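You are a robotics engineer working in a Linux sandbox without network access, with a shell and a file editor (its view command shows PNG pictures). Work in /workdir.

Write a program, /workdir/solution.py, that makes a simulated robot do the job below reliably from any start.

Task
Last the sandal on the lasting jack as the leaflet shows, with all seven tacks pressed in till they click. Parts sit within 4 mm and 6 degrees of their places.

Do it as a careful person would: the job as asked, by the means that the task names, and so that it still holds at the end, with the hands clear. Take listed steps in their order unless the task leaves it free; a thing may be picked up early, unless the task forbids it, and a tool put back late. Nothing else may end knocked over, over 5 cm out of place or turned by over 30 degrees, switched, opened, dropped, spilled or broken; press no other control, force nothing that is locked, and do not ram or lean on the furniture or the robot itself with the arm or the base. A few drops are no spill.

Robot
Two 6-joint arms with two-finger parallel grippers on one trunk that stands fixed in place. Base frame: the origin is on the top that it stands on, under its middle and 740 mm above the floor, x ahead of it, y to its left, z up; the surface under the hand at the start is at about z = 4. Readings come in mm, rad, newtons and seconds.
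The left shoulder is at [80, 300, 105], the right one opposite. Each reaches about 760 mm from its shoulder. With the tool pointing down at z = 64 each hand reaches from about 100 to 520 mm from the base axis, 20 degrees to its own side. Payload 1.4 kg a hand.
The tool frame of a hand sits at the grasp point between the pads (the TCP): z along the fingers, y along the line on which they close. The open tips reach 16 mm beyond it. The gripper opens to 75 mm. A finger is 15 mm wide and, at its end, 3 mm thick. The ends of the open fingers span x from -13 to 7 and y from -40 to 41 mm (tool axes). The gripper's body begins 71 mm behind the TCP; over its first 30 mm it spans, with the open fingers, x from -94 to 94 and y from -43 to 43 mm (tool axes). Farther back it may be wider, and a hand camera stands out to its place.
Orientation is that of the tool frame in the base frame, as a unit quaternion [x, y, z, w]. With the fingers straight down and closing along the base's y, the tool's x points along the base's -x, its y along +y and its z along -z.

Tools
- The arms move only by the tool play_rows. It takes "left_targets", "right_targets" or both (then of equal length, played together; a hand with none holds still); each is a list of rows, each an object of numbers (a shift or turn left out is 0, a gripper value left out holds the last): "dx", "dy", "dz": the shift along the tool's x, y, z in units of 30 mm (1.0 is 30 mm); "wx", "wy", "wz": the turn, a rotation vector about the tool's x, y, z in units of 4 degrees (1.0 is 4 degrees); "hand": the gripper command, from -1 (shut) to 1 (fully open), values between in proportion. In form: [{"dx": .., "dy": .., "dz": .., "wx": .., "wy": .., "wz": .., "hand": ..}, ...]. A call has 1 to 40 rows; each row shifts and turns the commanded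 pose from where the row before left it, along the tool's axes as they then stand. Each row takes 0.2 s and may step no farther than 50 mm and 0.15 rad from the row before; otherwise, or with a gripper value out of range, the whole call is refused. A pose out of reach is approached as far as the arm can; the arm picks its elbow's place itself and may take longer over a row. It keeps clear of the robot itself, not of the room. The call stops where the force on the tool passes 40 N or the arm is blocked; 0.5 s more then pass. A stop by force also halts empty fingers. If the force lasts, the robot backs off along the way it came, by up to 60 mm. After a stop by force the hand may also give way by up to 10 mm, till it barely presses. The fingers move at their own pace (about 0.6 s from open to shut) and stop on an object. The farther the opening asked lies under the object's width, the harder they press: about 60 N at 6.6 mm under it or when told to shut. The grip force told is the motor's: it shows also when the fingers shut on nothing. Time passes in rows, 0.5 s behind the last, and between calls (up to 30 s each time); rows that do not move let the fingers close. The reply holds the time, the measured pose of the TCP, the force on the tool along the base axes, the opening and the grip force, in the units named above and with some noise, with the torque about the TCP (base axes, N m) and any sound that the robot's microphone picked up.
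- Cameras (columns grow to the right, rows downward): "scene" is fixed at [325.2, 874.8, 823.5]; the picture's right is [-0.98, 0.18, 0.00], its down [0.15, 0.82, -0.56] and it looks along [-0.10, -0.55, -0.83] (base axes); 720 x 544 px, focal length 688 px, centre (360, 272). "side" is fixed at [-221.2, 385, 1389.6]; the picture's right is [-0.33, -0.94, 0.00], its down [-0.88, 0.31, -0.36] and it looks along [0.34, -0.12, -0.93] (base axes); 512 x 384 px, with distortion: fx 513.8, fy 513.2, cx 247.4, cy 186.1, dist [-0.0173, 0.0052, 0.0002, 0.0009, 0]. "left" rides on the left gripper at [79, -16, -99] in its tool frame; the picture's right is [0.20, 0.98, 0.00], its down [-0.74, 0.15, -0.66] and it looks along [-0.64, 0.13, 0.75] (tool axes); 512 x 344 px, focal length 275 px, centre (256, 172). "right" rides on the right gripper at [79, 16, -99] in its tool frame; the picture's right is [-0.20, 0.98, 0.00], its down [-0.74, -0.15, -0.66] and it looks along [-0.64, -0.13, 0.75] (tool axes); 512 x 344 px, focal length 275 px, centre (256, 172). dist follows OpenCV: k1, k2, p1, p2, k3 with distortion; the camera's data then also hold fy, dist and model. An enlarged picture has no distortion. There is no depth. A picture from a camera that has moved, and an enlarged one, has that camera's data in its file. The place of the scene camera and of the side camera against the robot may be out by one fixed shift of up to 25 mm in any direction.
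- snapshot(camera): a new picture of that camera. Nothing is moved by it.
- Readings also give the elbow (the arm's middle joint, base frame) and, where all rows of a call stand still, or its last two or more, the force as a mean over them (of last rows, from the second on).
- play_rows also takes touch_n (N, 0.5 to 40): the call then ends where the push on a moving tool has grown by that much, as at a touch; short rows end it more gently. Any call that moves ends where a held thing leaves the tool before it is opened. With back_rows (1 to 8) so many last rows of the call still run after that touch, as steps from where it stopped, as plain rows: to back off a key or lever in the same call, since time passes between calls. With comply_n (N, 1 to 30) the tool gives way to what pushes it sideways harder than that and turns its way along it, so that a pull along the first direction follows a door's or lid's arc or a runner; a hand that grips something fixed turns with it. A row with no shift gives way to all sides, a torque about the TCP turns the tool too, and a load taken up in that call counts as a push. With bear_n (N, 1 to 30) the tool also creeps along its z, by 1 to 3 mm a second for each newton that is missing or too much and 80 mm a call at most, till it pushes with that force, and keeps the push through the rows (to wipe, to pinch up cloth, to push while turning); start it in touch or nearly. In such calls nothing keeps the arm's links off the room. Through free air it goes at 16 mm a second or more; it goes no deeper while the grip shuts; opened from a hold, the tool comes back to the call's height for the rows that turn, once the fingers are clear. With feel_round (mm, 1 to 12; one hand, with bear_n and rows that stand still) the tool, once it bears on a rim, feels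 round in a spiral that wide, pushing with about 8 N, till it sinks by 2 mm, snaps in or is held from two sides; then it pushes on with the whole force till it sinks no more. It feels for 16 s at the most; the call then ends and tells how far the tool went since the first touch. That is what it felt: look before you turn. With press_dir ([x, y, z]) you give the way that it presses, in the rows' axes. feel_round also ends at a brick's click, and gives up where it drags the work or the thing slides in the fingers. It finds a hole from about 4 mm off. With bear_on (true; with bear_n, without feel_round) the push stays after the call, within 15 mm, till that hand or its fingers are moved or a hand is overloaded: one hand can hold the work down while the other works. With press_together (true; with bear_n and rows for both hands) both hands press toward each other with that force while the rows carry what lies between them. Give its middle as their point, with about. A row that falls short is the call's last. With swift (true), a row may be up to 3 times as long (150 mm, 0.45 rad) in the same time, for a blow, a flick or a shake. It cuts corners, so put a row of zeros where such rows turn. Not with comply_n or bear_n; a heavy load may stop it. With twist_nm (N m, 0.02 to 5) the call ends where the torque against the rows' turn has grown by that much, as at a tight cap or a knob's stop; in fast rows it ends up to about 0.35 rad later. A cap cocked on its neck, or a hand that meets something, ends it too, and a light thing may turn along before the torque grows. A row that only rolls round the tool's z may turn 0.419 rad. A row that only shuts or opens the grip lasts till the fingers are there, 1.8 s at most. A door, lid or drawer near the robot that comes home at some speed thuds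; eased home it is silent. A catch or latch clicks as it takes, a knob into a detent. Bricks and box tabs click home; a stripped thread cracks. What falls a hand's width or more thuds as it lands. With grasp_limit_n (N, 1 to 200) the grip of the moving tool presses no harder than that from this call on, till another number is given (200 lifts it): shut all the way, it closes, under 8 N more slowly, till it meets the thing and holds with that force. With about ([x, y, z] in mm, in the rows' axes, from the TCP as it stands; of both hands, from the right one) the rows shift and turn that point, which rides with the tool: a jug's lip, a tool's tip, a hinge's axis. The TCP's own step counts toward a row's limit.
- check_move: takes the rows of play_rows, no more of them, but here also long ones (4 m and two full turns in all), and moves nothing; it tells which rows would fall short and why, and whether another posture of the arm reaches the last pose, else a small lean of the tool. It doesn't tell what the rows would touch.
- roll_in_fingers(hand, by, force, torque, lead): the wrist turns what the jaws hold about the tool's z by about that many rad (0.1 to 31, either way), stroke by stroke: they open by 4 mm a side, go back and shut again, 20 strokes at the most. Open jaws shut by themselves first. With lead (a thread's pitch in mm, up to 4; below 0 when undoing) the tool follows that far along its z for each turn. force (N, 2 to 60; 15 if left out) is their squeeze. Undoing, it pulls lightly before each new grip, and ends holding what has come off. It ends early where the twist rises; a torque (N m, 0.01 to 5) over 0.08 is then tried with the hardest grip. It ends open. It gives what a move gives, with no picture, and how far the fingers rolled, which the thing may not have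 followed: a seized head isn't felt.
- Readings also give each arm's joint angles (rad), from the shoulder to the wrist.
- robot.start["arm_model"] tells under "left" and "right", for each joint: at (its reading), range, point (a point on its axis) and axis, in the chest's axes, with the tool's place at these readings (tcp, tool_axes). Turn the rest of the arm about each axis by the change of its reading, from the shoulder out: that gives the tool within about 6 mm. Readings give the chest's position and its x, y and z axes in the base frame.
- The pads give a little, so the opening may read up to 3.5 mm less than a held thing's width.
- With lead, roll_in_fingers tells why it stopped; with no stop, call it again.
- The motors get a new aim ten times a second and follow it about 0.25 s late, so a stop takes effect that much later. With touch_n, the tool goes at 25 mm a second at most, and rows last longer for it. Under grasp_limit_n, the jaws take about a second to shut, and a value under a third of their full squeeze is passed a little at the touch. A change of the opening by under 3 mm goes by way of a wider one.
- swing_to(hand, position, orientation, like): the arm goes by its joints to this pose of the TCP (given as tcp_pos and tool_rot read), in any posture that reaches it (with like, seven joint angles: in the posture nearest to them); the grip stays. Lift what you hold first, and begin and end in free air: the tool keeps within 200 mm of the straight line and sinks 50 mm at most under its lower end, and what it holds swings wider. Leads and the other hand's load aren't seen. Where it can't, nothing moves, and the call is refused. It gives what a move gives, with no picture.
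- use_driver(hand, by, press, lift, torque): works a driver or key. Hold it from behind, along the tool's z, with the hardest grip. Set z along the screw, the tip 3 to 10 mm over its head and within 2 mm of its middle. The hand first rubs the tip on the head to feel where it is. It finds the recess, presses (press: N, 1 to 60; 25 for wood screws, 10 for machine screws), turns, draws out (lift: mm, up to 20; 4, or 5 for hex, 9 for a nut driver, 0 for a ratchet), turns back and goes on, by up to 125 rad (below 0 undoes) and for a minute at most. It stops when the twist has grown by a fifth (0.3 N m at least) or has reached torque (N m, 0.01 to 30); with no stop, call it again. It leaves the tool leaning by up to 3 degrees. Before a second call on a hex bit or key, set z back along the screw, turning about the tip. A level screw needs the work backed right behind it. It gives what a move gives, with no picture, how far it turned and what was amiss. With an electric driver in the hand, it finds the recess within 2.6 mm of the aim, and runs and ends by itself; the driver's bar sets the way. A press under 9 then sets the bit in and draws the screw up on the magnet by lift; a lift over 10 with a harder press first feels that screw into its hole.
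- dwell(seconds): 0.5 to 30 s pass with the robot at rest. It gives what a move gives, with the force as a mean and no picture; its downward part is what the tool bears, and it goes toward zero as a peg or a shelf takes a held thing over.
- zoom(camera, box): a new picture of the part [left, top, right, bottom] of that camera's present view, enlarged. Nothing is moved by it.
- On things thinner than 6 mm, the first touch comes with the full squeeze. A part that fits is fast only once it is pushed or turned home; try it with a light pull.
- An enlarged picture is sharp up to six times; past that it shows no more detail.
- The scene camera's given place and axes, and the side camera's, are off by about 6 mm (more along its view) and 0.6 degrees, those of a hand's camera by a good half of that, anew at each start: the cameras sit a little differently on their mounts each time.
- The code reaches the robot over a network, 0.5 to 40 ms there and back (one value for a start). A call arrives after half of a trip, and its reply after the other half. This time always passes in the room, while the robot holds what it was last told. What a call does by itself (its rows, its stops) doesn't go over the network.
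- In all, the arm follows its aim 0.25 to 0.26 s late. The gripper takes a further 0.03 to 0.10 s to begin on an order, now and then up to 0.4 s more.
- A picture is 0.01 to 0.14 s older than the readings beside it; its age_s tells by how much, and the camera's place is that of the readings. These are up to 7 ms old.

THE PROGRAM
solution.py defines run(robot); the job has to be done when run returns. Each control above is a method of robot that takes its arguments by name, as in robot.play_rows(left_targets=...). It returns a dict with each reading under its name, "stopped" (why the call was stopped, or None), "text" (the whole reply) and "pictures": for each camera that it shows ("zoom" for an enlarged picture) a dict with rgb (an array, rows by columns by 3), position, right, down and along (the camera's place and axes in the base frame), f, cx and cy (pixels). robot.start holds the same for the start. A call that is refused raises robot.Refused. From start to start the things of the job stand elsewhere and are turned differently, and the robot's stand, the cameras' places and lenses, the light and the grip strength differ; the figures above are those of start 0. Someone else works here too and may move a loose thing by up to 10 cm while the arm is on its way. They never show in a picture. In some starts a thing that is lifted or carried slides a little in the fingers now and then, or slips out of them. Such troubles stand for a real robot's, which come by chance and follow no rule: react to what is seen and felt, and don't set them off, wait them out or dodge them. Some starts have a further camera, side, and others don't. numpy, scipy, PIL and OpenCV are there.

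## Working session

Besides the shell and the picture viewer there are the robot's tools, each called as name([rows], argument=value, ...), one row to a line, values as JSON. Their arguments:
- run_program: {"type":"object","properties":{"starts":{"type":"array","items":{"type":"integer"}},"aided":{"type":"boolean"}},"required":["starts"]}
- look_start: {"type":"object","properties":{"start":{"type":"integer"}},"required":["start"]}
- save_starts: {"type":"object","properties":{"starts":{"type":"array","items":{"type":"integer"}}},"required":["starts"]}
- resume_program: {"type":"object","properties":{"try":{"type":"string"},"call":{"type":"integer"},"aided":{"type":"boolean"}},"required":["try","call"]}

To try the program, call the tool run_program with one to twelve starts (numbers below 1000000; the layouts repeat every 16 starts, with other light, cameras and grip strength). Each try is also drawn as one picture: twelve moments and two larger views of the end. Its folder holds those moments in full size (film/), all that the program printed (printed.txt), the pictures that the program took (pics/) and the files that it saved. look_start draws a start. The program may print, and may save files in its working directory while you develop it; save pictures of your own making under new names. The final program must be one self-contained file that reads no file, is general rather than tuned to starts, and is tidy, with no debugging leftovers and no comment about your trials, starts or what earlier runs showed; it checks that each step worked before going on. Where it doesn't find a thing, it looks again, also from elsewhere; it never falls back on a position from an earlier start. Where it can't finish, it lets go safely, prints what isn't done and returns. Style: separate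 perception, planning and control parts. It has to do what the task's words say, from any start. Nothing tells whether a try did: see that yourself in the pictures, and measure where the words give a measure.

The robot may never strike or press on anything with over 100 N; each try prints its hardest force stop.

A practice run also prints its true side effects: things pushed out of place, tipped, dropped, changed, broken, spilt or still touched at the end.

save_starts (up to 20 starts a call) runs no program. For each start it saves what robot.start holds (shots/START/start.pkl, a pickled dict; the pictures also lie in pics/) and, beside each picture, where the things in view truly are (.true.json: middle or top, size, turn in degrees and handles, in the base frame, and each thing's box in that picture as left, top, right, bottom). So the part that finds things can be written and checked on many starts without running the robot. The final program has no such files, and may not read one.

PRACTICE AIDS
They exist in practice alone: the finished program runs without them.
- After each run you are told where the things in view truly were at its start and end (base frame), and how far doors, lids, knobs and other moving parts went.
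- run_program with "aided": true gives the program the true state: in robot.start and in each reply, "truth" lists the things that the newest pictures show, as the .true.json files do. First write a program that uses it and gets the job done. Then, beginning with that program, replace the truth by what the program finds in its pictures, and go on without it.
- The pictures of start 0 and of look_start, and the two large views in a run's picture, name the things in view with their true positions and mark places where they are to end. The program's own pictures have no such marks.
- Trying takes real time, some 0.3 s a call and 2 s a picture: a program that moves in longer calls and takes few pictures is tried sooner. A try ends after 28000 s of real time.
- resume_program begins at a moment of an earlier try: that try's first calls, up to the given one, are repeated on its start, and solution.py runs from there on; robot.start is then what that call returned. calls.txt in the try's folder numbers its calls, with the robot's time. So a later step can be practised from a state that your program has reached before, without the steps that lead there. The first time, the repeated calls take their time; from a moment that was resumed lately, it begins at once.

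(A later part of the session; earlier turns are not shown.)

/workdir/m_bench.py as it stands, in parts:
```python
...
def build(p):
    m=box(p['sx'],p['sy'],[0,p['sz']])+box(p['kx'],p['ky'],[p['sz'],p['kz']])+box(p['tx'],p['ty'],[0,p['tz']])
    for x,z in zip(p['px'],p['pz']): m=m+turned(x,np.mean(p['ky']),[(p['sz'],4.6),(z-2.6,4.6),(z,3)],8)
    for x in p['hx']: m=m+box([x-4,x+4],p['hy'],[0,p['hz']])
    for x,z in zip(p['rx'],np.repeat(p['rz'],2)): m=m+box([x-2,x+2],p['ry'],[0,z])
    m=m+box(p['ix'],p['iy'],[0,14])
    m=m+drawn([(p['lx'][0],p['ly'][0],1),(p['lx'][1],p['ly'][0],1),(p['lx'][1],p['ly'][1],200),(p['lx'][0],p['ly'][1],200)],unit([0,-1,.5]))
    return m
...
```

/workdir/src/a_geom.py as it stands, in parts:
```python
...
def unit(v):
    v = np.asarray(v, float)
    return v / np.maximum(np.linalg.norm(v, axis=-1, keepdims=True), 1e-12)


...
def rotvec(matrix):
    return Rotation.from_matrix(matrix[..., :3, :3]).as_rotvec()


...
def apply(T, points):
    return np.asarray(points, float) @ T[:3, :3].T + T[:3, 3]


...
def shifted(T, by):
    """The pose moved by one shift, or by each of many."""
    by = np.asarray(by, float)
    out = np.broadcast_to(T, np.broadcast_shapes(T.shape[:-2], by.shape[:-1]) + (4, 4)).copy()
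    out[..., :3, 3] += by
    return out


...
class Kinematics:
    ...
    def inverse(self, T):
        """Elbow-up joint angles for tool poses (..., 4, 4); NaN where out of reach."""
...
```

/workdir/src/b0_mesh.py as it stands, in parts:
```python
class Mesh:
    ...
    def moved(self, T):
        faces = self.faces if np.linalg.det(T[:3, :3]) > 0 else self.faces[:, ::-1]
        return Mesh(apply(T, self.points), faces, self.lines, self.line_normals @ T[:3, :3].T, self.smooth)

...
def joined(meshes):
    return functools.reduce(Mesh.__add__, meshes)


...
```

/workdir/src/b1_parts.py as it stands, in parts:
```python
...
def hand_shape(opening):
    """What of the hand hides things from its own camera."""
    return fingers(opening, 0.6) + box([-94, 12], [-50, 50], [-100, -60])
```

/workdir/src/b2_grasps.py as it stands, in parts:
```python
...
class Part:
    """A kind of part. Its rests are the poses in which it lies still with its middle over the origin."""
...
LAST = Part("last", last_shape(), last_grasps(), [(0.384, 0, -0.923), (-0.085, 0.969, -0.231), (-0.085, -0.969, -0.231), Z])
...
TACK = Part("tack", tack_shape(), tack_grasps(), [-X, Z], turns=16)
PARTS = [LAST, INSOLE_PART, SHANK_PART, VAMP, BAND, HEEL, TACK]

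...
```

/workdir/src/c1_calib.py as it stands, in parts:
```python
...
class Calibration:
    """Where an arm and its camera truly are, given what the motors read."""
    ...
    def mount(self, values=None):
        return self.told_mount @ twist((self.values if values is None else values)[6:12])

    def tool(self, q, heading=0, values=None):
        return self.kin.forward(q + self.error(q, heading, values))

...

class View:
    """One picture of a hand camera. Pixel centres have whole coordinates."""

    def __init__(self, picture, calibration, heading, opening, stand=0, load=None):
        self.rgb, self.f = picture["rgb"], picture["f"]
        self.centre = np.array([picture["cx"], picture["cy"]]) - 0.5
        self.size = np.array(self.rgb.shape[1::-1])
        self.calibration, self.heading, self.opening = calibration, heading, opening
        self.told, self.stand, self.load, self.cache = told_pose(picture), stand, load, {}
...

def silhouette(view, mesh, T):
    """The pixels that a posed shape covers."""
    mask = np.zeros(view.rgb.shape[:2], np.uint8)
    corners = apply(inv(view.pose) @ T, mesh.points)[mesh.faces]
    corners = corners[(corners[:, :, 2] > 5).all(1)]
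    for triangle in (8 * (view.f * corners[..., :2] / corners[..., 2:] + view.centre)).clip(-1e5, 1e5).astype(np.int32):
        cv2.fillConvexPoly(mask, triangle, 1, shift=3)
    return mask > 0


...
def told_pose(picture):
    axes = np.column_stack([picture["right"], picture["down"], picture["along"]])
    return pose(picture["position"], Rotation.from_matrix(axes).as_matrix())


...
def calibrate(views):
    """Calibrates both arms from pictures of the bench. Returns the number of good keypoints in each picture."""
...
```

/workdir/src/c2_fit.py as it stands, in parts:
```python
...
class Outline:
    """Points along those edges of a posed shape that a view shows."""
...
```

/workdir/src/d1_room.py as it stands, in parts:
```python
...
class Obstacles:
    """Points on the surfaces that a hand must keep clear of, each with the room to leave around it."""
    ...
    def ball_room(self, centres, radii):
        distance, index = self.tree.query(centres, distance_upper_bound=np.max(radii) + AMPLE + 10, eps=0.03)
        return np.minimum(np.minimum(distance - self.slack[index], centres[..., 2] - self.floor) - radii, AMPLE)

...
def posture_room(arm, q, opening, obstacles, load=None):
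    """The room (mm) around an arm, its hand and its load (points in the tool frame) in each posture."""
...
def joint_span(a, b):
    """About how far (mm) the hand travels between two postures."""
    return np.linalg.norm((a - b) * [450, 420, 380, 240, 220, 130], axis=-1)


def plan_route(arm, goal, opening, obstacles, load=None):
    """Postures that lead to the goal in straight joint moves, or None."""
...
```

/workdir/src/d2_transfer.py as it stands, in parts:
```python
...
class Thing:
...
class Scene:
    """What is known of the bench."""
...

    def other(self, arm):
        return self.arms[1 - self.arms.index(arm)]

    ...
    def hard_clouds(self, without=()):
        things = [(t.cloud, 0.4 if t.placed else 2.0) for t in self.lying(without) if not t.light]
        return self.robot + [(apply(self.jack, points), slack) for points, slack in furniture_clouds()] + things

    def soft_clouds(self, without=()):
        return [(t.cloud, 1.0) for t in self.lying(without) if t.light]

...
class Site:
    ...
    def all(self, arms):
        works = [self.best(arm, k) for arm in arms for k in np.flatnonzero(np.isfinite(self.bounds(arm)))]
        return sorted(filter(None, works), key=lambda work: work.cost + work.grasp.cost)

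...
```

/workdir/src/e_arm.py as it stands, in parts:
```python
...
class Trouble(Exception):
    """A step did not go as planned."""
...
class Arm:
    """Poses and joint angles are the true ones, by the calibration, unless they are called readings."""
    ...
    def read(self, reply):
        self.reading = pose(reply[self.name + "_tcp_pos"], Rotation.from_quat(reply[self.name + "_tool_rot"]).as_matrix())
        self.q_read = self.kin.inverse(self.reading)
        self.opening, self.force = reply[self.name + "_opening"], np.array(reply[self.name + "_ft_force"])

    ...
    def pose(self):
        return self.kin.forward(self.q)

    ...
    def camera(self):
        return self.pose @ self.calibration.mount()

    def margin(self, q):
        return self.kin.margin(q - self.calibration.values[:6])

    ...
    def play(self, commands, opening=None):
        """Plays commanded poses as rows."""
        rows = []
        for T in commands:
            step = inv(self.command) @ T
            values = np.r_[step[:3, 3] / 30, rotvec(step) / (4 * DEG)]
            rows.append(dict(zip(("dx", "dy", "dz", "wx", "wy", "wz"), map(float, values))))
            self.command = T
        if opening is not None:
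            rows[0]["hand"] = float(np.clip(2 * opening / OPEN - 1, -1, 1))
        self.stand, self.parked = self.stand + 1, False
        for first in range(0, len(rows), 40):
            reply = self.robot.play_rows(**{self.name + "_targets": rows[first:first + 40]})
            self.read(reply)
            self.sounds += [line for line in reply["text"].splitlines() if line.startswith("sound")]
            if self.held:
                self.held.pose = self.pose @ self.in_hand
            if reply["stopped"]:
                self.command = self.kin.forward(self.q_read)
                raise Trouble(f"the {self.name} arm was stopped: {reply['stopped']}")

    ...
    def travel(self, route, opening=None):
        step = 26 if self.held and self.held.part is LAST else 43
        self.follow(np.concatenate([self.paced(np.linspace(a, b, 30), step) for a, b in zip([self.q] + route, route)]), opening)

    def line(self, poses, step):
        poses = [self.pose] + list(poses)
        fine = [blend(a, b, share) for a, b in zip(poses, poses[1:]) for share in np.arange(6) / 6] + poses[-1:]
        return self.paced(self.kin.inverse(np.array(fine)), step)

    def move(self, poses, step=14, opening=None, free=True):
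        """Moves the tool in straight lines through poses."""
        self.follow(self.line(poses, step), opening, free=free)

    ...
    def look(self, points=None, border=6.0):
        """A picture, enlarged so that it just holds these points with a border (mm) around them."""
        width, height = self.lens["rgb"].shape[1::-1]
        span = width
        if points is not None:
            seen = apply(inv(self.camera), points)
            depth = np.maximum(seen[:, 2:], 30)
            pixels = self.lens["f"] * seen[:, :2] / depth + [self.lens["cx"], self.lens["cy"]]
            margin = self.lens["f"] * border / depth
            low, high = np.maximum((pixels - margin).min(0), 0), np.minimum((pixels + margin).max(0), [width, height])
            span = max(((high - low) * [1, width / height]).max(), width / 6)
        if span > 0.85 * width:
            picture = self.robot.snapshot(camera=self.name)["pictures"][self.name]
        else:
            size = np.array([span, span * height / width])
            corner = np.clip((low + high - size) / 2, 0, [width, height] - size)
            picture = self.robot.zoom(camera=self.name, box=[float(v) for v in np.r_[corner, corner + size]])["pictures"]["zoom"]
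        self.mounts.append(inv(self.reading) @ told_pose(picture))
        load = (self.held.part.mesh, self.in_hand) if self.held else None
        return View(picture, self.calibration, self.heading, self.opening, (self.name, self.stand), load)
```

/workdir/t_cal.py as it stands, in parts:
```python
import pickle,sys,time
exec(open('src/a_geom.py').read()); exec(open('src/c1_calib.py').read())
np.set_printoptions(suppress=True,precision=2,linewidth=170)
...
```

```bash
cd /workdir; python - <<'E'
s=open('src/c1_calib.py').read()
a=s.index("class View:"); b=s.index("def silhouette(")
s=s[:a]+'''class Viewpoint:
    """What a hand's camera sees from one pose of the tool. Pixel centres have whole coordinates."""

    def __init__(self, picture, tool, mount, opening, load=None):
        self.f, self.centre = picture["f"], np.array([picture["cx"], picture["cy"]]) - 0.5
        self.size = np.array(picture["rgb"].shape[1::-1])
        self.tool, self.pose, self.opening, self.load = tool, tool @ mount, opening, load

    def project(self, points):
        c = apply(inv(self.pose), points)
        return self.f * c[..., :2] / np.maximum(c[..., 2:], 1.0) + self.centre

    def rays(self, pixels):
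        flat = (np.asarray(pixels, float) - self.centre) / self.f
        return unit(np.concatenate([flat, np.ones_like(flat[..., :1])], -1)) @ self.pose[:3, :3].T

    def on_level(self, pixels, z):
        rays, eye = self.rays(pixels), self.pose[:3, 3]
        return eye + rays * (z - eye[2]) / np.minimum(rays[..., 2:], -0.02)

    def blockers(self):
        """The shapes of the hand and of what it holds, with their poses."""
        hand = [(hand_shape(round(self.opening)), self.tool)]
        return hand + ([(self.load[0], self.tool @ self.load[1])] if self.load else [])

    def inside(self, pixels, border=0):
        return ((pixels >= border) & (pixels <= self.size - 1 - border)).all(-1)


class View(Viewpoint):
    """One picture of a hand's camera. Pictures of one stand were taken without a move between them."""

    def __init__(self, picture, calibration, heading, opening, stand, load=None):
        super().__init__(picture, np.eye(4), np.eye(4), opening, load)
        self.rgb, self.told, self.cache = picture["rgb"], told_pose(picture), {}
        self.calibration, self.heading, self.stand = calibration, heading, stand
        self.update()

    def update(self):
        cal = self.calibration
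        self.q = cal.kin.inverse(self.told @ inv(cal.told_mount))
        self.tool = cal.tool(self.q, self.heading)
        self.pose = self.tool @ cal.mount()


'''+s[b:]
open('src/c1_calib.py','w').write(s)
s=open('src/e_arm.py').read()
s=s.replace('''        load = (self.held.part.mesh, self.in_hand) if self.held else None
        return View(picture, self.calibration, self.heading, self.opening, (self.name, self.stand), load)
''','''        view = View(picture, self.calibration, self.heading, self.opening, (self.name, self.stand), self.load)
        keep_view(self, view)  #D
        return view

    @property
    def load(self):
        return (self.held.part.mesh, self.in_hand) if self.held else None

    def viewpoint(self, tool):
        return Viewpoint(self.lens, tool, self.calibration.mount(), self.opening, self.load)
''')
s=s.replace('''            if self.held:
                self.held.pose = self.pose @ self.in_hand
            if reply["stopped"]:''','''            if reply["stopped"]:''').replace('''            self.sounds += [line for line in reply["text"].splitlines() if line.startswith("sound")]
''','''            self.sounds += [line for line in reply["text"].splitlines() if "sound" in line or "click" in line]
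''')
open('src/e_arm.py','w').write(s)
s=open('src/b2_grasps.py').read()
s=s.replace("PARTS = [","JACK_PART = Part(\"jack\", JACK, [], [-Z])\nPARTS = [")
open('src/b2_grasps.py','w').write(s)
s=open('src/d2_transfer.py').read()
s=s.replace('''    def other(self, arm):''','''    def assembly(self):
        """The last with all that is on it, as one shape in the last's frame."""
        last = self.thing(LAST)
        return joined([t.part.mesh.moved(inv(last.pose) @ t.pose) for t in self.things if t.placed])

    def move_assembly(self, T):
        change = T @ inv(self.thing(LAST).pose)
        for thing in self.things:
            if thing.placed:
                thing.pose = change @ thing.pose

    def other(self, arm):''')
s+='''

def plan_view(scene, arms, middle, radius, earlier=()):
    """An arm and a posture from which its camera sees a place well, and from another side than in earlier views."""
    rng, count, choices = np.random.default_rng(sum(arm.stand for arm in arms)), 1500, []
    sight = Obstacles([(points[np.linalg.norm(points - middle, axis=1) > radius + 6], 0) for points, _ in scene.hard_clouds()], -1e4)

    def frames(z, y):
        x = unit(np.cross(y, z))
        return np.stack([x, np.cross(z, x), z], -1)

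    for arm in arms:
        outward = unit(rng.normal(size=(count, 3)) * [0.55, 0.55, 0] + Z)
        aim = unit(np.c_[rng.uniform(-0.3, 0.3, count), rng.uniform(-0.36, -0.28, count), np.ones(count)])
        distance = 170 + 1.4 * radius + rng.uniform(0, 150, count)
        cameras = shifted(np.eye(4), middle + outward * distance[:, None])
        cameras[:, :3, :3] = frames(-outward, rng.normal(size=(count, 3))) @ np.swapaxes(frames(aim, Y), 1, 2)
        q = arm.kin.inverse(cameras @ inv(arm.calibration.mount()))
        cost = joint_span(q, arm.q) / 500 + distance / 200 + 3 * (1 - outward[:, 2]) + arm.parked * 0.7
        for view in earlier:
            cost += 4 * np.maximum(0.6 - np.linalg.norm(outward - unit(view.pose[:3, 3] - middle), axis=1), 0)
        good = np.flatnonzero(arm.margin(q) > 0.12)
        good = good[np.argsort(cost[good])[:120]]
        rays = middle + outward[good, None] * np.arange(10, 170, 7)[:, None]
        cost[good] += 3 * (sight.ball_room(rays, 0.0).min(1) < min(radius / 2 + 4, 15))
        choices += [(cost[k], arm, q[k]) for k in good]
    around = Obstacles(scene.hard_clouds() + scene.soft_clouds())
    for _, arm, q in sorted(choices, key=lambda choice: choice[0]):
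        if posture_room(arm, q[None], OPEN, around)[0] > 14:
            return arm, q
    return None
'''
open('src/d2_transfer.py','w').write(s)
E
cat > src/h_job.py <<'E'


# ======================================================================
# The job
# ======================================================================

SURVEY = {"left": [(0.22, -0.25, 1.81, 1.37, 1.15, 0.24), (0.47, -0.21, 1.64, 1.14, 0.95, 1.48), (0.49, 0.06, 1.76, 0.82, 1.03, 1.55),
                   (0.69, 0.43, 1.12, 1.17, 0.94, 1.37), (0.82, 0.06, 1.45, 1.41, 1.42, 1.76), (0.91, 0.01, 1.64, 1.12, 2.12, -1.0),
                   (0.89, -0.52, 2.07, 1.07, 2.08, -1.6), (1.01, 0.09, 1.66, 1.33, 2.24, -1.75)],
          "right": [(0.55, 0.39, 1.16, 1.36, 1.0, 0.4), (0.56, -0.44, 1.81, 1.34, 1.18, 0.81), (0.27, -0.41, 2.15, 0.96, 0.96, 1.76),
                    (0.18, 0.01, 1.53, 1.36, 0.84, 1.66), (0.79, 0.53, 1.02, 1.45, 0.97, 1.18), (1.02, -0.07, 1.84, 1.42, 2.29, -0.94),
                    (0.97, 0.3, 1.35, 0.98, 2.23, -1.72), (1.03, -0.41, 1.74, 1.31, 2.1, -1.69)]}


class Job:
    def __init__(self, robot):
        self.robot = robot
        self.arms = [Arm(robot, "left"), Arm(robot, "right")]
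        self.scene = Scene(self.arms)
        self.views = []

    def go(self, arm, q, opening=None):
        other = self.scene.other(arm)
        if not other.parked and not other.held and q is not Arm.PARK:
            self.park(other)
        load = apply(arm.in_hand, arm.held.part.sketch) if arm.held else None
        if arm.margin(q) < 0:
            raise Trouble(f"the {arm.name} arm cannot reach that far")
        route = plan_route(arm, q, max(arm.opening, opening or 0), self.scene.around(arm), load)
        if route is None:
            raise Trouble(f"the {arm.name} arm finds no free route")
        arm.travel(route, opening)

    def park(self, arm):
        self.go(arm, Arm.PARK)
        arm.parked = True

    def survey(self):
        for arm in self.arms:
            arm.move([shifted(arm.pose, 70 * Z)], 30)
        for arm in self.arms:
            for q in SURVEY[arm.name]:
                self.go(arm, np.array(q))
                self.views.append(arm.look())
            mounts = np.array(arm.mounts)
            arm.calibration.told_mount = pose(mounts[:, :3, 3].mean(0), Rotation.from_matrix(mounts[:, :3, :3]).mean().as_matrix())
        for view in self.views:
            view.update()
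        support = calibrate(self.views)
        say("calibration", support, [a.calibration.values / Calibration.SIGMA for a in self.arms])  #D
E
cat > devwrap.py <<'E'

# ---------------- development wrapper ----------------
import pickle, time, os, sys, json, traceback
np.set_printoptions(suppress=True, precision=2, linewidth=200)
_LOG = open('log.txt', 'w'); _T0 = time.time(); _STATE = dict(calls=0, sim=0.0, views=[], n=0)
def say(*a):
    print('%4d %4.0fs cpu%3.0f|' % (_STATE['calls'], _STATE['sim'], time.process_time()), *a, file=_LOG, flush=True)
class _Proxy:
    def __init__(s, robot): s.r = robot; s.start = robot.start; s.Refused = robot.Refused
    def __getattr__(s, name):
        def call(**kw):
            _STATE['calls'] += 1
            r = getattr(s.r, name)(**kw); _STATE['sim'] = r.get('time', _STATE['sim']); _STATE['reply'] = r
            if r.get('truth'): _STATE['truth'] = r['truth']
            odd = [l for l in r['text'].split('\n') if not l.startswith(('time', 'left', 'right', 'chest'))] if name == 'play_rows' else []
            if odd: say('TEXT', odd)
            return r
        return call
def keep_view(arm, v):
    v.call = _STATE['calls']; v.truth = _STATE.get('truth')
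    rec = dict(call=v.call, arm=arm.name, f=v.f, centre=v.centre, told=v.told, heading=v.heading, opening=v.opening, stand=v.stand, truth=v.truth,
               load=(arm.held.part.name, arm.in_hand) if arm.held else None, png=cv2.imencode('.jpg', v.rgb, [1, 97, cv2.IMWRITE_JPEG_SAMPLING_FACTOR, 0x111111])[1].tobytes())
    with open('views.pkl', 'ab') as f: pickle.dump(rec, f)
def draw(tag, v, items):
    im = (255 * (v.rgb / 255.) ** 0.8).astype(np.uint8); cols = [(255, 0, 255), (0, 255, 255), (255, 255, 0), (255, 128, 0)]
    for k, (m, T) in enumerate(items):
        for p in np.round(Outline(m, T, v, spacing=4).pixels).astype(int): im[p[1], p[0]] = cols[k % 4]
    os.makedirs('o', exist_ok=True); _STATE['n'] += 1
    cv2.imwrite('o/%04d_%s.jpg' % (v.call, tag.replace(' ', '_')), im[..., ::-1], [1, 92])
def dpose(A, B):
    D = inv(A) @ B
    return '%s %s' % (np.round(D[:3, 3], 1), np.round(rotvec(D) / DEG, 1))
def checkpoint(job, tag):
    S = dict(tag=tag, calls=_STATE['calls'], jack=job.scene.jack, model=job.robot.start['arm_model'], chest=job.robot.start['chest position'],
             things=[(t.part.name, {k: v for k, v in vars(t).items() if k != 'part'}) for t in job.scene.things],
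             job={k: v for k, v in vars(job).items() if k not in ('robot', 'arms', 'scene', 'views')}, arms=[])
    for a in job.arms:
        d = {k: v for k, v in vars(a).items() if k not in ('robot', 'kin', 'calibration', 'held', 'lens')}
        d.update(values=a.calibration.values, told_mount=a.calibration.told_mount, held=job.scene.things.index(a.held) if a.held else None,
                 lens={k: v for k, v in a.lens.items() if k != 'rgb'})
        S['arms'].append(d)
    os.makedirs('ck', exist_ok=True); pickle.dump(S, open('ck/%04d.pkl' % _STATE['calls'], 'wb')); say('CHECKPOINT', tag)
def restore(robot, S):
    robot.start = dict(robot.start, arm_model=S['model'], pictures={a['name']: dict(a['lens'], rgb=np.zeros((344, 512, 3), np.uint8)) for a in S['arms']})
    robot.start['chest position'] = S['chest']
    for a in S['arms']:
        robot.start.update({a['name'] + '_tcp_pos': a['reading'][:3, 3], a['name'] + '_tool_rot': Rotation.from_matrix(a['reading'][:3, :3]).as_quat(), a['name'] + '_opening': a['opening'], a['name'] + '_ft_force': a['force']})
    job = Job(robot); job.scene.jack = S['jack']; vars(job).update(S['job'])
    for name, d in S['things']:
        t = Thing(next(p for p in PARTS if p.name == name), d['pose']); vars(t).update(d); job.scene.things.append(t)
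    for a, d in zip(job.arms, S['arms']):
        d = dict(d); a.calibration.values = d.pop('values'); a.calibration.told_mount = d.pop('told_mount'); h = d.pop('held'); d.pop('lens')
        vars(a).update(d); a.held = None if h is None else job.scene.things[h]
    _STATE['calls'] = S['calls']
    return job
def run(robot):
    robot = _Proxy(robot); _STATE['truth'] = _STATE['truth0'] = robot.start.get('truth')
    job = restore(robot, pickle.load(open(RESUME, 'rb'))) if RESUME else Job(robot)
    try:
        main(job)
    except BaseException:
        say(traceback.format_exc()); print(traceback.format_exc()[-600:])
    checkpoint(job, 'end'); say('real', time.time() - _T0)
E
cat > build.py <<'E'
"""python build.py [final] [main=file] [resume=path]"""
import sys,glob,re
A=dict(a.split('=') if '=' in a else (a,1) for a in sys.argv[1:])
src=''.join(open(f).read() for f in sorted(glob.glob('/workdir/src/*.py')))
if 'final' in A:
    src=''.join(l for l in src.splitlines(True) if not l.rstrip().endswith('#D'))
else:
    src+=open('/workdir/devwrap.py').read()+'\nRESUME=%r\n'%A.get('resume')+(open(A['main']).read() if 'main' in A else 'def main(job): job.do()\n')
compile(src,'solution.py','exec'); open('/workdir/solution.py','w').write(src); print(len(src.splitlines()),'lines')
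E
cat > exp/m1.py <<'E'
def main(job):
    job.survey()
    pickle.dump(_STATE['truth0'],open('truth.pkl','wb'))
E
python build.py main=exp/m1.py
```

```text
1914 lines
```

run_program(starts=[0,1,3,5,6,7,8,11], aided=true)

```text
start 0: the program ran to its end; ended at 0 s after 0 calls; force stops 0; side effects: none; picture: runs/010_start0/film.png
truly, at the start (base frame, mm): flat-soled last middle [423.0, 427.0, 56.0], turned -90.0 degrees; punched insole middle [409.0, 143.0, 15.0], turned -91.0 degrees; short shank middle [487.0, 153.0, 1.0], turned 178.0 degrees; pink vamp strap middle [187.0, 234.0, 16.0], turned -170.0 degrees; glitter toe band middle [216.0, 133.0, 16.0], turned 78.0 degrees; gold heel piece middle [266.0, 633.0, 14.0], turned 97.0 degrees; lasting tack middle [245.0, 572.0, 6.0], turned 172.0 degrees; lasting tack middle [361.0, 388.0, 6.0], turned -168.0 degrees; lasting tack middle [136.0, 432.0, 6.0], turned 115.0 degrees; lasting tack middle [161.0, 206.0, 6.0], turned -71.0 degrees; lasting tack middle [59.0, 505.0, 6.0], turned -9.0 degrees; lasting tack middle [508.0, 376.0, 6.0], turned 19.0 degrees; lasting tack middle [198.0, 614.0, 6.0], turned 56.0 degrees; left slotted sole middle [311.0, -265.0, 33.0], turned 0.0 degrees; padded heel pin middle [498.0, -246.0, 33.0], turned 0.0 degrees; pegged heel middle [495.0, -318.0, 26.0], turned 0.0 degrees
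truly, at the end (base frame, mm): flat-soled last middle [423.0, 427.0, 56.0], turned -90.0 degrees; punched insole middle [409.0, 143.0, 15.0], turned -91.0 degrees; short shank middle [487.0, 153.0, 1.0], turned 178.0 degrees; pink vamp strap middle [187.0, 234.0, 16.0], turned -170.0 degrees; glitter toe band middle [216.0, 133.0, 16.0], turned 78.0 degrees; gold heel piece middle [266.0, 633.0, 14.0], turned 97.0 degrees; lasting tack middle [245.0, 572.0, 6.0], turned 172.0 degrees; lasting tack middle [361.0, 388.0, 6.0], turned -168.0 degrees; lasting tack middle [136.0, 432.0, 6.0], turned 115.0 degrees; lasting tack middle [161.0, 206.0, 6.0], turned -71.0 degrees; lasting tack middle [59.0, 505.0, 6.0], turned -9.0 degrees; lasting tack middle [508.0, 376.0, 6.0], turned 19.0 degrees; lasting tack middle [198.0, 614.0, 6.0], turned 56.0 degrees; left slotted sole middle [311.0, -265.0, 33.0], turned 0.0 degrees; padded heel pin middle [498.0, -246.0, 33.0], turned 0.0 degrees; pegged heel middle [495.0, -318.0, 26.0], turned 0.0 degrees
 File "solution.py", line 1836, in survey
    arm.move([shifted(arm.pose, 70 * Z)], 30)
    ~~~~~~~~^^^^^^^^^^^^^^^^^^^^^^^^^^^^^^^^^
  File "solution.py", line 1748, in move
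    self.follow(self.line(poses, step), opening, free=free)
                ~~~~~~~~~^^^^^^^^^^^^^
  File "solution.py", line 1744, in line
    return self.paced(self.kin.inverse(np.array(fine)), step)
           ~~~~~~~~~~^^^^^^^^^^^^^^^^^^^^^^^^^^^^^^^^^^^^^^^^
  File "solution.py", line 1730, in paced
    raise Trouble(f"the {self.name} arm cannot reach that far")
<run_path>.Trouble: the left arm cannot reach that far

start 1: the program ran to its end; ended at 0 s after 0 calls; force stops 0; side effects: none; picture: runs/010_start1/film.png
truly, at the start (base frame, mm): flat-soled last middle [373.0, 177.0, 56.0], turned -90.0 degrees; punched insole middle [367.0, -91.0, 15.0], turned -92.0 degrees; short shank middle [256.0, -132.0, 1.0], turned -35.0 degrees; pink vamp strap middle [276.0, -283.0, 20.0], turned -86.0 degrees; glitter toe band middle [283.0, 25.0, 21.0], turned -164.0 degrees; gold heel piece middle [149.0, 357.0, 14.0], turned -177.0 degrees; lasting tack middle [454.0, 202.0, 6.0], turned 164.0 degrees; lasting tack middle [129.0, 75.0, 6.0], turned 5.0 degrees; lasting tack middle [289.0, 177.0, 6.0], turned 165.0 degrees; lasting tack middle [220.0, 314.0, 6.0], turned 106.0 degrees; lasting tack middle [449.0, 153.0, 6.0], turned 43.0 degrees; lasting tack middle [91.0, 81.0, 6.0], turned -156.0 degrees; lasting tack middle [174.0, -73.0, 6.0], turned -165.0 degrees; jewel stud middle [388.0, -344.0, 22.0], turned 0.0 degrees; tall silver strap middle [420.0, -412.0, 34.0], turned 0.0 degrees; low glitter strap middle [474.0, -412.0, 25.0], turned 0.0 degrees
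truly, at the end (base frame, mm): flat-soled last middle [373.0, 177.0, 56.0], turned -90.0 degrees; punched insole middle [367.0, -91.0, 15.0], turned -92.0 degrees; short shank middle [256.0, -132.0, 1.0], turned -35.0 degrees; pink vamp strap middle [276.0, -283.0, 20.0], turned -86.0 degrees; glitter toe band middle [283.0, 25.0, 21.0], turned -164.0 degrees; gold heel piece middle [149.0, 357.0, 14.0], turned -177.0 degrees; lasting tack middle [454.0, 202.0, 6.0], turned 164.0 degrees; lasting tack middle [129.0, 75.0, 6.0], turned 5.0 degrees; lasting tack middle [289.0, 177.0, 6.0], turned 165.0 degrees; lasting tack middle [220.0, 314.0, 6.0], turned 106.0 degrees; lasting tack middle [449.0, 153.0, 6.0], turned 43.0 degrees; lasting tack middle [91.0, 81.0, 6.0], turned -156.0 degrees; lasting tack middle [174.0, -73.0, 6.0], turned -165.0 degrees; jewel stud middle [388.0, -344.0, 22.0], turned 0.0 degrees; tall silver strap middle [420.0, -412.0, 34.0], turned 0.0 degrees; low glitter strap middle [474.0, -412.0, 25.0], turned 0.0 degrees
 File "solution.py", line 1836, in survey
    arm.move([shifted(arm.pose, 70 * Z)], 30)
    ~~~~~~~~^^^^^^^^^^^^^^^^^^^^^^^^^^^^^^^^^
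  File "solution.py", line 1748, in move
    self.follow(self.line(poses, step), opening, free=free)
                ~~~~~~~~~^^^^^^^^^^^^^
  File "solution.py", line 1744, in line
    return self.paced(self.kin.inverse(np.array(fine)), step)
           ~~~~~~~~~~^^^^^^^^^^^^^^^^^^^^^^^^^^^^^^^^^^^^^^^^
  File "solution.py", line 1730, in paced
    raise Trouble(f"the {self.name} arm cannot reach that far")
<run_path>.Trouble: the left arm cannot reach that far

start 3: the program ran to its end; ended at 0 s after 0 calls; force stops 0; side effects: none; picture: runs/010_start3/film.png
truly, at the start (base frame, mm): flat-soled last middle [511.0, 134.0, 29.0], turned -100.0 degrees; punched insole middle [413.0, -143.0, 15.0], turned -90.0 degrees; short shank middle [439.0, -190.0, 18.0], turned -177.0 degrees; pink vamp strap middle [169.0, -192.0, 12.0], turned 23.0 degrees; glitter toe band middle [341.0, -93.0, 16.0], turned -10.0 degrees; gold heel piece middle [356.0, 270.0, 14.0], turned -70.0 degrees; lasting tack middle [364.0, 32.0, 6.0], turned -87.0 degrees; lasting tack middle [102.0, 148.0, 6.0], turned -72.0 degrees; lasting tack middle [94.0, -86.0, 6.0], turned 79.0 degrees; lasting tack middle [164.0, 216.0, 6.0], turned -109.0 degrees; lasting tack middle [147.0, 112.0, 6.0], turned -97.0 degrees; lasting tack middle [284.0, -82.0, 6.0], turned 96.0 degrees; lasting tack middle [136.0, 15.0, 6.0], turned -73.0 degrees; jewel stud middle [438.0, -394.0, 22.0], turned 0.0 degrees; bent shank middle [258.0, -372.0, 35.0], turned 0.0 degrees; tall silver strap middle [470.0, -462.0, 34.0], turned 0.0 degrees
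truly, at the end (base frame, mm): flat-soled last middle [511.0, 134.0, 29.0], turned -100.0 degrees; punched insole middle [413.0, -143.0, 15.0], turned -90.0 degrees; short shank middle [439.0, -190.0, 18.0], turned -177.0 degrees; pink vamp strap middle [169.0, -192.0, 12.0], turned 23.0 degrees; glitter toe band middle [341.0, -93.0, 16.0], turned -10.0 degrees; gold heel piece middle [356.0, 270.0, 14.0], turned -70.0 degrees; lasting tack middle [364.0, 32.0, 6.0], turned -87.0 degrees; lasting tack middle [102.0, 148.0, 6.0], turned -72.0 degrees; lasting tack middle [94.0, -86.0, 6.0], turned 79.0 degrees; lasting tack middle [164.0, 216.0, 6.0], turned -109.0 degrees; lasting tack middle [147.0, 112.0, 6.0], turned -97.0 degrees; lasting tack middle [284.0, -82.0, 6.0], turned 96.0 degrees; lasting tack middle [136.0, 15.0, 6.0], turned -73.0 degrees; jewel stud middle [438.0, -394.0, 22.0], turned 0.0 degrees; bent shank middle [258.0, -372.0, 35.0], turned 0.0 degrees; tall silver strap middle [470.0, -462.0, 34.0], turned 0.0 degrees
 File "solution.py", line 1836, in survey
    arm.move([shifted(arm.pose, 70 * Z)], 30)
    ~~~~~~~~^^^^^^^^^^^^^^^^^^^^^^^^^^^^^^^^^
  File "solution.py", line 1748, in move
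    self.follow(self.line(poses, step), opening, free=free)
                ~~~~~~~~~^^^^^^^^^^^^^
  File "solution.py", line 1744, in line
    return self.paced(self.kin.inverse(np.array(fine)), step)
           ~~~~~~~~~~^^^^^^^^^^^^^^^^^^^^^^^^^^^^^^^^^^^^^^^^
  File "solution.py", line 1730, in paced
    raise Trouble(f"the {self.name} arm cannot reach that far")
<run_path>.Trouble: the left arm cannot reach that far

start 5: the program ran to its end; ended at 0 s after 0 calls; force stops 0; side effects: none; picture: runs/010_start5/film.png
truly, at the start (base frame, mm): flat-soled last middle [343.0, -10.0, 27.0], turned -147.0 degrees; punched insole middle [420.0, -148.0, 15.0], turned -93.0 degrees; short shank middle [142.0, 38.0, 1.0], turned -40.0 degrees; pink vamp strap middle [90.0, -177.0, 31.0], turned -44.0 degrees; glitter toe band middle [161.0, -131.0, 16.0], turned 170.0 degrees; gold heel piece middle [65.0, 136.0, 14.0], turned 92.0 degrees; lasting tack middle [483.0, 277.0, 6.0], turned 125.0 degrees; lasting tack middle [350.0, 220.0, 6.0], turned 27.0 degrees; lasting tack middle [311.0, 299.0, 6.0], turned -120.0 degrees; lasting tack middle [456.0, 4.0, 6.0], turned -24.0 degrees; lasting tack middle [385.0, 211.0, 6.0], turned -19.0 degrees; lasting tack middle [248.0, -94.0, 6.0], turned 112.0 degrees; lasting tack middle [176.0, 97.0, 6.0], turned 109.0 degrees; jewel stud middle [438.0, -394.0, 22.0], turned 0.0 degrees; bent shank middle [258.0, -372.0, 35.0], turned 0.0 degrees; tall silver strap middle [470.0, -462.0, 34.0], turned 0.0 degrees
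truly, at the end (base frame, mm): flat-soled last middle [343.0, -10.0, 27.0], turned -147.0 degrees; punched insole middle [420.0, -148.0, 15.0], turned -93.0 degrees; short shank middle [142.0, 38.0, 1.0], turned -40.0 degrees; pink vamp strap middle [90.0, -177.0, 31.0], turned -44.0 degrees; glitter toe band middle [161.0, -131.0, 16.0], turned 170.0 degrees; gold heel piece middle [65.0, 136.0, 14.0], turned 92.0 degrees; lasting tack middle [483.0, 277.0, 6.0], turned 125.0 degrees; lasting tack middle [350.0, 220.0, 6.0], turned 27.0 degrees; lasting tack middle [311.0, 299.0, 6.0], turned -120.0 degrees; lasting tack middle [456.0, 4.0, 6.0], turned -24.0 degrees; lasting tack middle [385.0, 211.0, 6.0], turned -19.0 degrees; lasting tack middle [248.0, -94.0, 6.0], turned 112.0 degrees; lasting tack middle [176.0, 97.0, 6.0], turned 109.0 degrees; jewel stud middle [438.0, -394.0, 22.0], turned 0.0 degrees; bent shank middle [258.0, -372.0, 35.0], turned 0.0 degrees; tall silver strap middle [470.0, -462.0, 34.0], turned 0.0 degrees
 File "solution.py", line 1836, in survey
    arm.move([shifted(arm.pose, 70 * Z)], 30)
    ~~~~~~~~^^^^^^^^^^^^^^^^^^^^^^^^^^^^^^^^^
  File "solution.py", line 1748, in move
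    self.follow(self.line(poses, step), opening, free=free)
                ~~~~~~~~~^^^^^^^^^^^^^
  File "solution.py", line 1744, in line
    return self.paced(self.kin.inverse(np.array(fine)), step)
           ~~~~~~~~~~^^^^^^^^^^^^^^^^^^^^^^^^^^^^^^^^^^^^^^^^
  File "solution.py", line 1730, in paced
    raise Trouble(f"the {self.name} arm cannot reach that far")
<run_path>.Trouble: the left arm cannot reach that far

start 6: the program ran to its end; ended at 0 s after 0 calls; force stops 0; side effects: none; picture: runs/010_start6/film.png
truly, at the start (base frame, mm): flat-soled last middle [423.0, 127.0, 56.0], turned -90.0 degrees; punched insole middle [413.0, -143.0, 15.0], turned -90.0 degrees; short shank middle [333.0, -18.0, 1.0], turned -94.0 degrees; pink vamp strap middle [292.0, -116.0, 14.0], turned 157.0 degrees; glitter toe band middle [247.0, -94.0, 16.0], turned -119.0 degrees; gold heel piece middle [126.0, 201.0, 14.0], turned -40.0 degrees; lasting tack middle [491.0, 29.0, 6.0], turned -154.0 degrees; lasting tack middle [175.0, 60.0, 6.0], turned -174.0 degrees; lasting tack middle [86.0, -80.0, 6.0], turned -27.0 degrees; lasting tack middle [348.0, 113.0, 6.0], turned 103.0 degrees; lasting tack middle [265.0, 315.0, 6.0], turned 150.0 degrees; lasting tack middle [464.0, 275.0, 6.0], turned 139.0 degrees; lasting tack middle [117.0, 114.0, 6.0], turned -50.0 degrees; jewel stud middle [438.0, -394.0, 22.0], turned 0.0 degrees; bent shank middle [258.0, -372.0, 35.0], turned 0.0 degrees; tall silver strap middle [470.0, -462.0, 34.0], turned 0.0 degrees
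truly, at the end (base frame, mm): flat-soled last middle [423.0, 127.0, 56.0], turned -90.0 degrees; punched insole middle [413.0, -143.0, 15.0], turned -90.0 degrees; short shank middle [333.0, -18.0, 1.0], turned -94.0 degrees; pink vamp strap middle [292.0, -116.0, 14.0], turned 157.0 degrees; glitter toe band middle [247.0, -94.0, 16.0], turned -119.0 degrees; gold heel piece middle [126.0, 201.0, 14.0], turned -40.0 degrees; lasting tack middle [491.0, 29.0, 6.0], turned -154.0 degrees; lasting tack middle [175.0, 60.0, 6.0], turned -174.0 degrees; lasting tack middle [86.0, -80.0, 6.0], turned -27.0 degrees; lasting tack middle [348.0, 113.0, 6.0], turned 103.0 degrees; lasting tack middle [265.0, 315.0, 6.0], turned 150.0 degrees; lasting tack middle [464.0, 275.0, 6.0], turned 139.0 degrees; lasting tack middle [117.0, 114.0, 6.0], turned -50.0 degrees; jewel stud middle [438.0, -394.0, 22.0], turned 0.0 degrees; bent shank middle [258.0, -372.0, 35.0], turned 0.0 degrees; tall silver strap middle [470.0, -462.0, 34.0], turned 0.0 degrees
 File "solution.py", line 1836, in survey
    arm.move([shifted(arm.pose, 70 * Z)], 30)
    ~~~~~~~~^^^^^^^^^^^^^^^^^^^^^^^^^^^^^^^^^
  File "solution.py", line 1748, in move
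    self.follow(self.line(poses, step), opening, free=free)
                ~~~~~~~~~^^^^^^^^^^^^^
  File "solution.py", line 1744, in line
    return self.paced(self.kin.inverse(np.array(fine)), step)
           ~~~~~~~~~~^^^^^^^^^^^^^^^^^^^^^^^^^^^^^^^^^^^^^^^^
  File "solution.py", line 1730, in paced
    raise Trouble(f"the {self.name} arm cannot reach that far")
<run_path>.Trouble: the left arm cannot reach that far

start 7: the program ran to its end; ended at 0 s after 0 calls; force stops 0; side effects: none; picture: runs/010_start7/film.png
truly, at the start (base frame, mm): flat-soled last middle [458.0, -125.0, 28.0], turned -108.0 degrees; punched insole middle [402.0, -144.0, 15.0], turned -89.0 degrees; short shank middle [428.0, -124.0, 16.0], turned 180.0 degrees; pink vamp strap middle [351.0, -193.0, 18.0], turned 1.0 degrees; glitter toe band middle [226.0, -153.0, 16.0], turned -159.0 degrees; gold heel piece middle [172.0, 26.0, 14.0], turned 8.0 degrees; lasting tack middle [185.0, -72.0, 6.0], turned -68.0 degrees; lasting tack middle [177.0, -148.0, 6.0], turned 22.0 degrees; lasting tack middle [78.0, 112.0, 6.0], turned 24.0 degrees; lasting tack middle [450.0, 103.0, 6.0], turned 68.0 degrees; lasting tack middle [138.0, 264.0, 6.0], turned -89.0 degrees; lasting tack middle [410.0, 246.0, 6.0], turned -102.0 degrees; lasting tack middle [379.0, 53.0, 6.0], turned 88.0 degrees; jewel stud middle [438.0, -394.0, 22.0], turned 0.0 degrees; bent shank middle [258.0, -372.0, 35.0], turned 0.0 degrees; tall silver strap middle [470.0, -462.0, 34.0], turned 0.0 degrees
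truly, at the end (base frame, mm): flat-soled last middle [458.0, -125.0, 28.0], turned -108.0 degrees; punched insole middle [402.0, -144.0, 15.0], turned -89.0 degrees; short shank middle [428.0, -124.0, 16.0], turned 180.0 degrees; pink vamp strap middle [351.0, -193.0, 18.0], turned 1.0 degrees; glitter toe band middle [226.0, -153.0, 16.0], turned -159.0 degrees; gold heel piece middle [172.0, 26.0, 14.0], turned 8.0 degrees; lasting tack middle [185.0, -72.0, 6.0], turned -68.0 degrees; lasting tack middle [177.0, -148.0, 6.0], turned 22.0 degrees; lasting tack middle [78.0, 112.0, 6.0], turned 24.0 degrees; lasting tack middle [450.0, 103.0, 6.0], turned 68.0 degrees; lasting tack middle [138.0, 264.0, 6.0], turned -89.0 degrees; lasting tack middle [410.0, 246.0, 6.0], turned -102.0 degrees; lasting tack middle [379.0, 53.0, 6.0], turned 88.0 degrees; jewel stud middle [438.0, -394.0, 22.0], turned 0.0 degrees; bent shank middle [258.0, -372.0, 35.0], turned 0.0 degrees; tall silver strap middle [470.0, -462.0, 34.0], turned 0.0 degrees
 File "solution.py", line 1836, in survey
    arm.move([shifted(arm.pose, 70 * Z)], 30)
    ~~~~~~~~^^^^^^^^^^^^^^^^^^^^^^^^^^^^^^^^^
  File "solution.py", line 1748, in move
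    self.follow(self.line(poses, step), opening, free=free)
                ~~~~~~~~~^^^^^^^^^^^^^
  File "solution.py", line 1744, in line
    return self.paced(self.kin.inverse(np.array(fine)), step)
           ~~~~~~~~~~^^^^^^^^^^^^^^^^^^^^^^^^^^^^^^^^^^^^^^^^
  File "solution.py", line 1730, in paced
    raise Trouble(f"the {self.name} arm cannot reach that far")
<run_path>.Trouble: the left arm cannot reach that far

start 8: the program ran to its end; ended at 0 s after 0 calls; force stops 0; side effects: none; picture: runs/010_start8/film.png
truly, at the start (base frame, mm): flat-soled last middle [470.0, 287.0, 27.0], turned 4.0 degrees; punched insole middle [413.0, -143.0, 15.0], turned -90.0 degrees; short shank middle [444.0, -75.0, 14.0], turned 54.0 degrees; pink vamp strap middle [317.0, -123.0, 12.0], turned 158.0 degrees; glitter toe band middle [124.0, -33.0, 16.0], turned -111.0 degrees; gold heel piece middle [175.0, 88.0, 14.0], turned 71.0 degrees; lasting tack middle [377.0, 219.0, 6.0], turned -88.0 degrees; lasting tack middle [376.0, 91.0, 6.0], turned 20.0 degrees; lasting tack middle [488.0, 50.0, 6.0], turned -4.0 degrees; lasting tack middle [193.0, 16.0, 6.0], turned -10.0 degrees; lasting tack middle [76.0, 110.0, 6.0], turned 57.0 degrees; lasting tack middle [360.0, 33.0, 6.0], turned 72.0 degrees; lasting tack middle [192.0, -76.0, 6.0], turned -169.0 degrees; jewel stud middle [438.0, -394.0, 22.0], turned 0.0 degrees; tall silver strap middle [470.0, -462.0, 34.0], turned 0.0 degrees; left footbed middle [311.0, -454.0, 33.0], turned 0.0 degrees
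truly, at the end (base frame, mm): flat-soled last middle [470.0, 287.0, 27.0], turned 4.0 degrees; punched insole middle [413.0, -143.0, 15.0], turned -90.0 degrees; short shank middle [444.0, -75.0, 14.0], turned 54.0 degrees; pink vamp strap middle [317.0, -123.0, 12.0], turned 158.0 degrees; glitter toe band middle [124.0, -33.0, 16.0], turned -111.0 degrees; gold heel piece middle [175.0, 88.0, 14.0], turned 71.0 degrees; lasting tack middle [377.0, 219.0, 6.0], turned -88.0 degrees; lasting tack middle [376.0, 91.0, 6.0], turned 20.0 degrees; lasting tack middle [488.0, 50.0, 6.0], turned -4.0 degrees; lasting tack middle [193.0, 16.0, 6.0], turned -10.0 degrees; lasting tack middle [76.0, 110.0, 6.0], turned 57.0 degrees; lasting tack middle [360.0, 33.0, 6.0], turned 72.0 degrees; lasting tack middle [192.0, -76.0, 6.0], turned -169.0 degrees; jewel stud middle [438.0, -394.0, 22.0], turned 0.0 degrees; tall silver strap middle [470.0, -462.0, 34.0], turned 0.0 degrees; left footbed middle [311.0, -454.0, 33.0], turned 0.0 degrees
 File "solution.py", line 1836, in survey
    arm.move([shifted(arm.pose, 70 * Z)], 30)
    ~~~~~~~~^^^^^^^^^^^^^^^^^^^^^^^^^^^^^^^^^
  File "solution.py", line 1748, in move
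    self.follow(self.line(poses, step), opening, free=free)
                ~~~~~~~~~^^^^^^^^^^^^^
  File "solution.py", line 1744, in line
    return self.paced(self.kin.inverse(np.array(fine)), step)
           ~~~~~~~~~~^^^^^^^^^^^^^^^^^^^^^^^^^^^^^^^^^^^^^^^^
  File "solution.py", line 1730, in paced
    raise Trouble(f"the {self.name} arm cannot reach that far")
<run_path>.Trouble: the left arm cannot reach that far

start 11: the program ran to its end; ended at 0 s after 0 calls; force stops 0; side effects: none; picture: runs/010_start11/film.png
truly, at the start (base frame, mm): flat-soled last middle [372.0, 384.0, 27.0], turned 74.0 degrees; punched insole middle [415.0, -154.0, 15.0], turned -85.0 degrees; short shank middle [388.0, 162.0, 14.0], turned -33.0 degrees; pink vamp strap middle [361.0, -77.0, 18.0], turned -2.0 degrees; glitter toe band middle [123.0, -21.0, 16.0], turned -52.0 degrees; gold heel piece middle [159.0, 226.0, 14.0], turned -6.0 degrees; lasting tack middle [235.0, -77.0, 6.0], turned 22.0 degrees; lasting tack middle [311.0, -175.0, 6.0], turned -68.0 degrees; lasting tack middle [392.0, 4.0, 6.0], turned 23.0 degrees; lasting tack middle [445.0, 51.0, 6.0], turned -151.0 degrees; lasting tack middle [523.0, -10.0, 6.0], turned 175.0 degrees; lasting tack middle [511.0, 145.0, 6.0], turned -13.0 degrees; lasting tack middle [181.0, -110.0, 6.0], turned -142.0 degrees; jewel stud middle [438.0, -394.0, 22.0], turned 0.0 degrees; bent shank middle [258.0, -372.0, 35.0], turned 0.0 degrees; tall silver strap middle [470.0, -462.0, 34.0], turned 0.0 degrees
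truly, at the end (base frame, mm): flat-soled last middle [372.0, 384.0, 27.0], turned 74.0 degrees; punched insole middle [415.0, -154.0, 15.0], turned -85.0 degrees; short shank middle [388.0, 162.0, 14.0], turned -33.0 degrees; pink vamp strap middle [361.0, -77.0, 18.0], turned -2.0 degrees; glitter toe band middle [123.0, -21.0, 16.0], turned -52.0 degrees; gold heel piece middle [159.0, 226.0, 14.0], turned -6.0 degrees; lasting tack middle [235.0, -77.0, 6.0], turned 22.0 degrees; lasting tack middle [311.0, -175.0, 6.0], turned -68.0 degrees; lasting tack middle [392.0, 4.0, 6.0], turned 23.0 degrees; lasting tack middle [445.0, 51.0, 6.0], turned -151.0 degrees; lasting tack middle [523.0, -10.0, 6.0], turned 175.0 degrees; lasting tack middle [511.0, 145.0, 6.0], turned -13.0 degrees; lasting tack middle [181.0, -110.0, 6.0], turned -142.0 degrees; jewel stud middle [438.0, -394.0, 22.0], turned 0.0 degrees; bent shank middle [258.0, -372.0, 35.0], turned 0.0 degrees; tall silver strap middle [470.0, -462.0, 34.0], turned 0.0 degrees
 File "solution.py", line 1836, in survey
    arm.move([shifted(arm.pose, 70 * Z)], 30)
    ~~~~~~~~^^^^^^^^^^^^^^^^^^^^^^^^^^^^^^^^^
  File "solution.py", line 1748, in move
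    self.follow(self.line(poses, step), opening, free=free)
                ~~~~~~~~~^^^^^^^^^^^^^
  File "solution.py", line 1744, in line
    return self.paced(self.kin.inverse(np.array(fine)), step)
           ~~~~~~~~~~^^^^^^^^^^^^^^^^^^^^^^^^^^^^^^^^^^^^^^^^
  File "solution.py", line 1730, in paced
    raise Trouble(f"the {self.name} arm cannot reach that far")
<run_path>.Trouble: the left arm cannot reach that far
```

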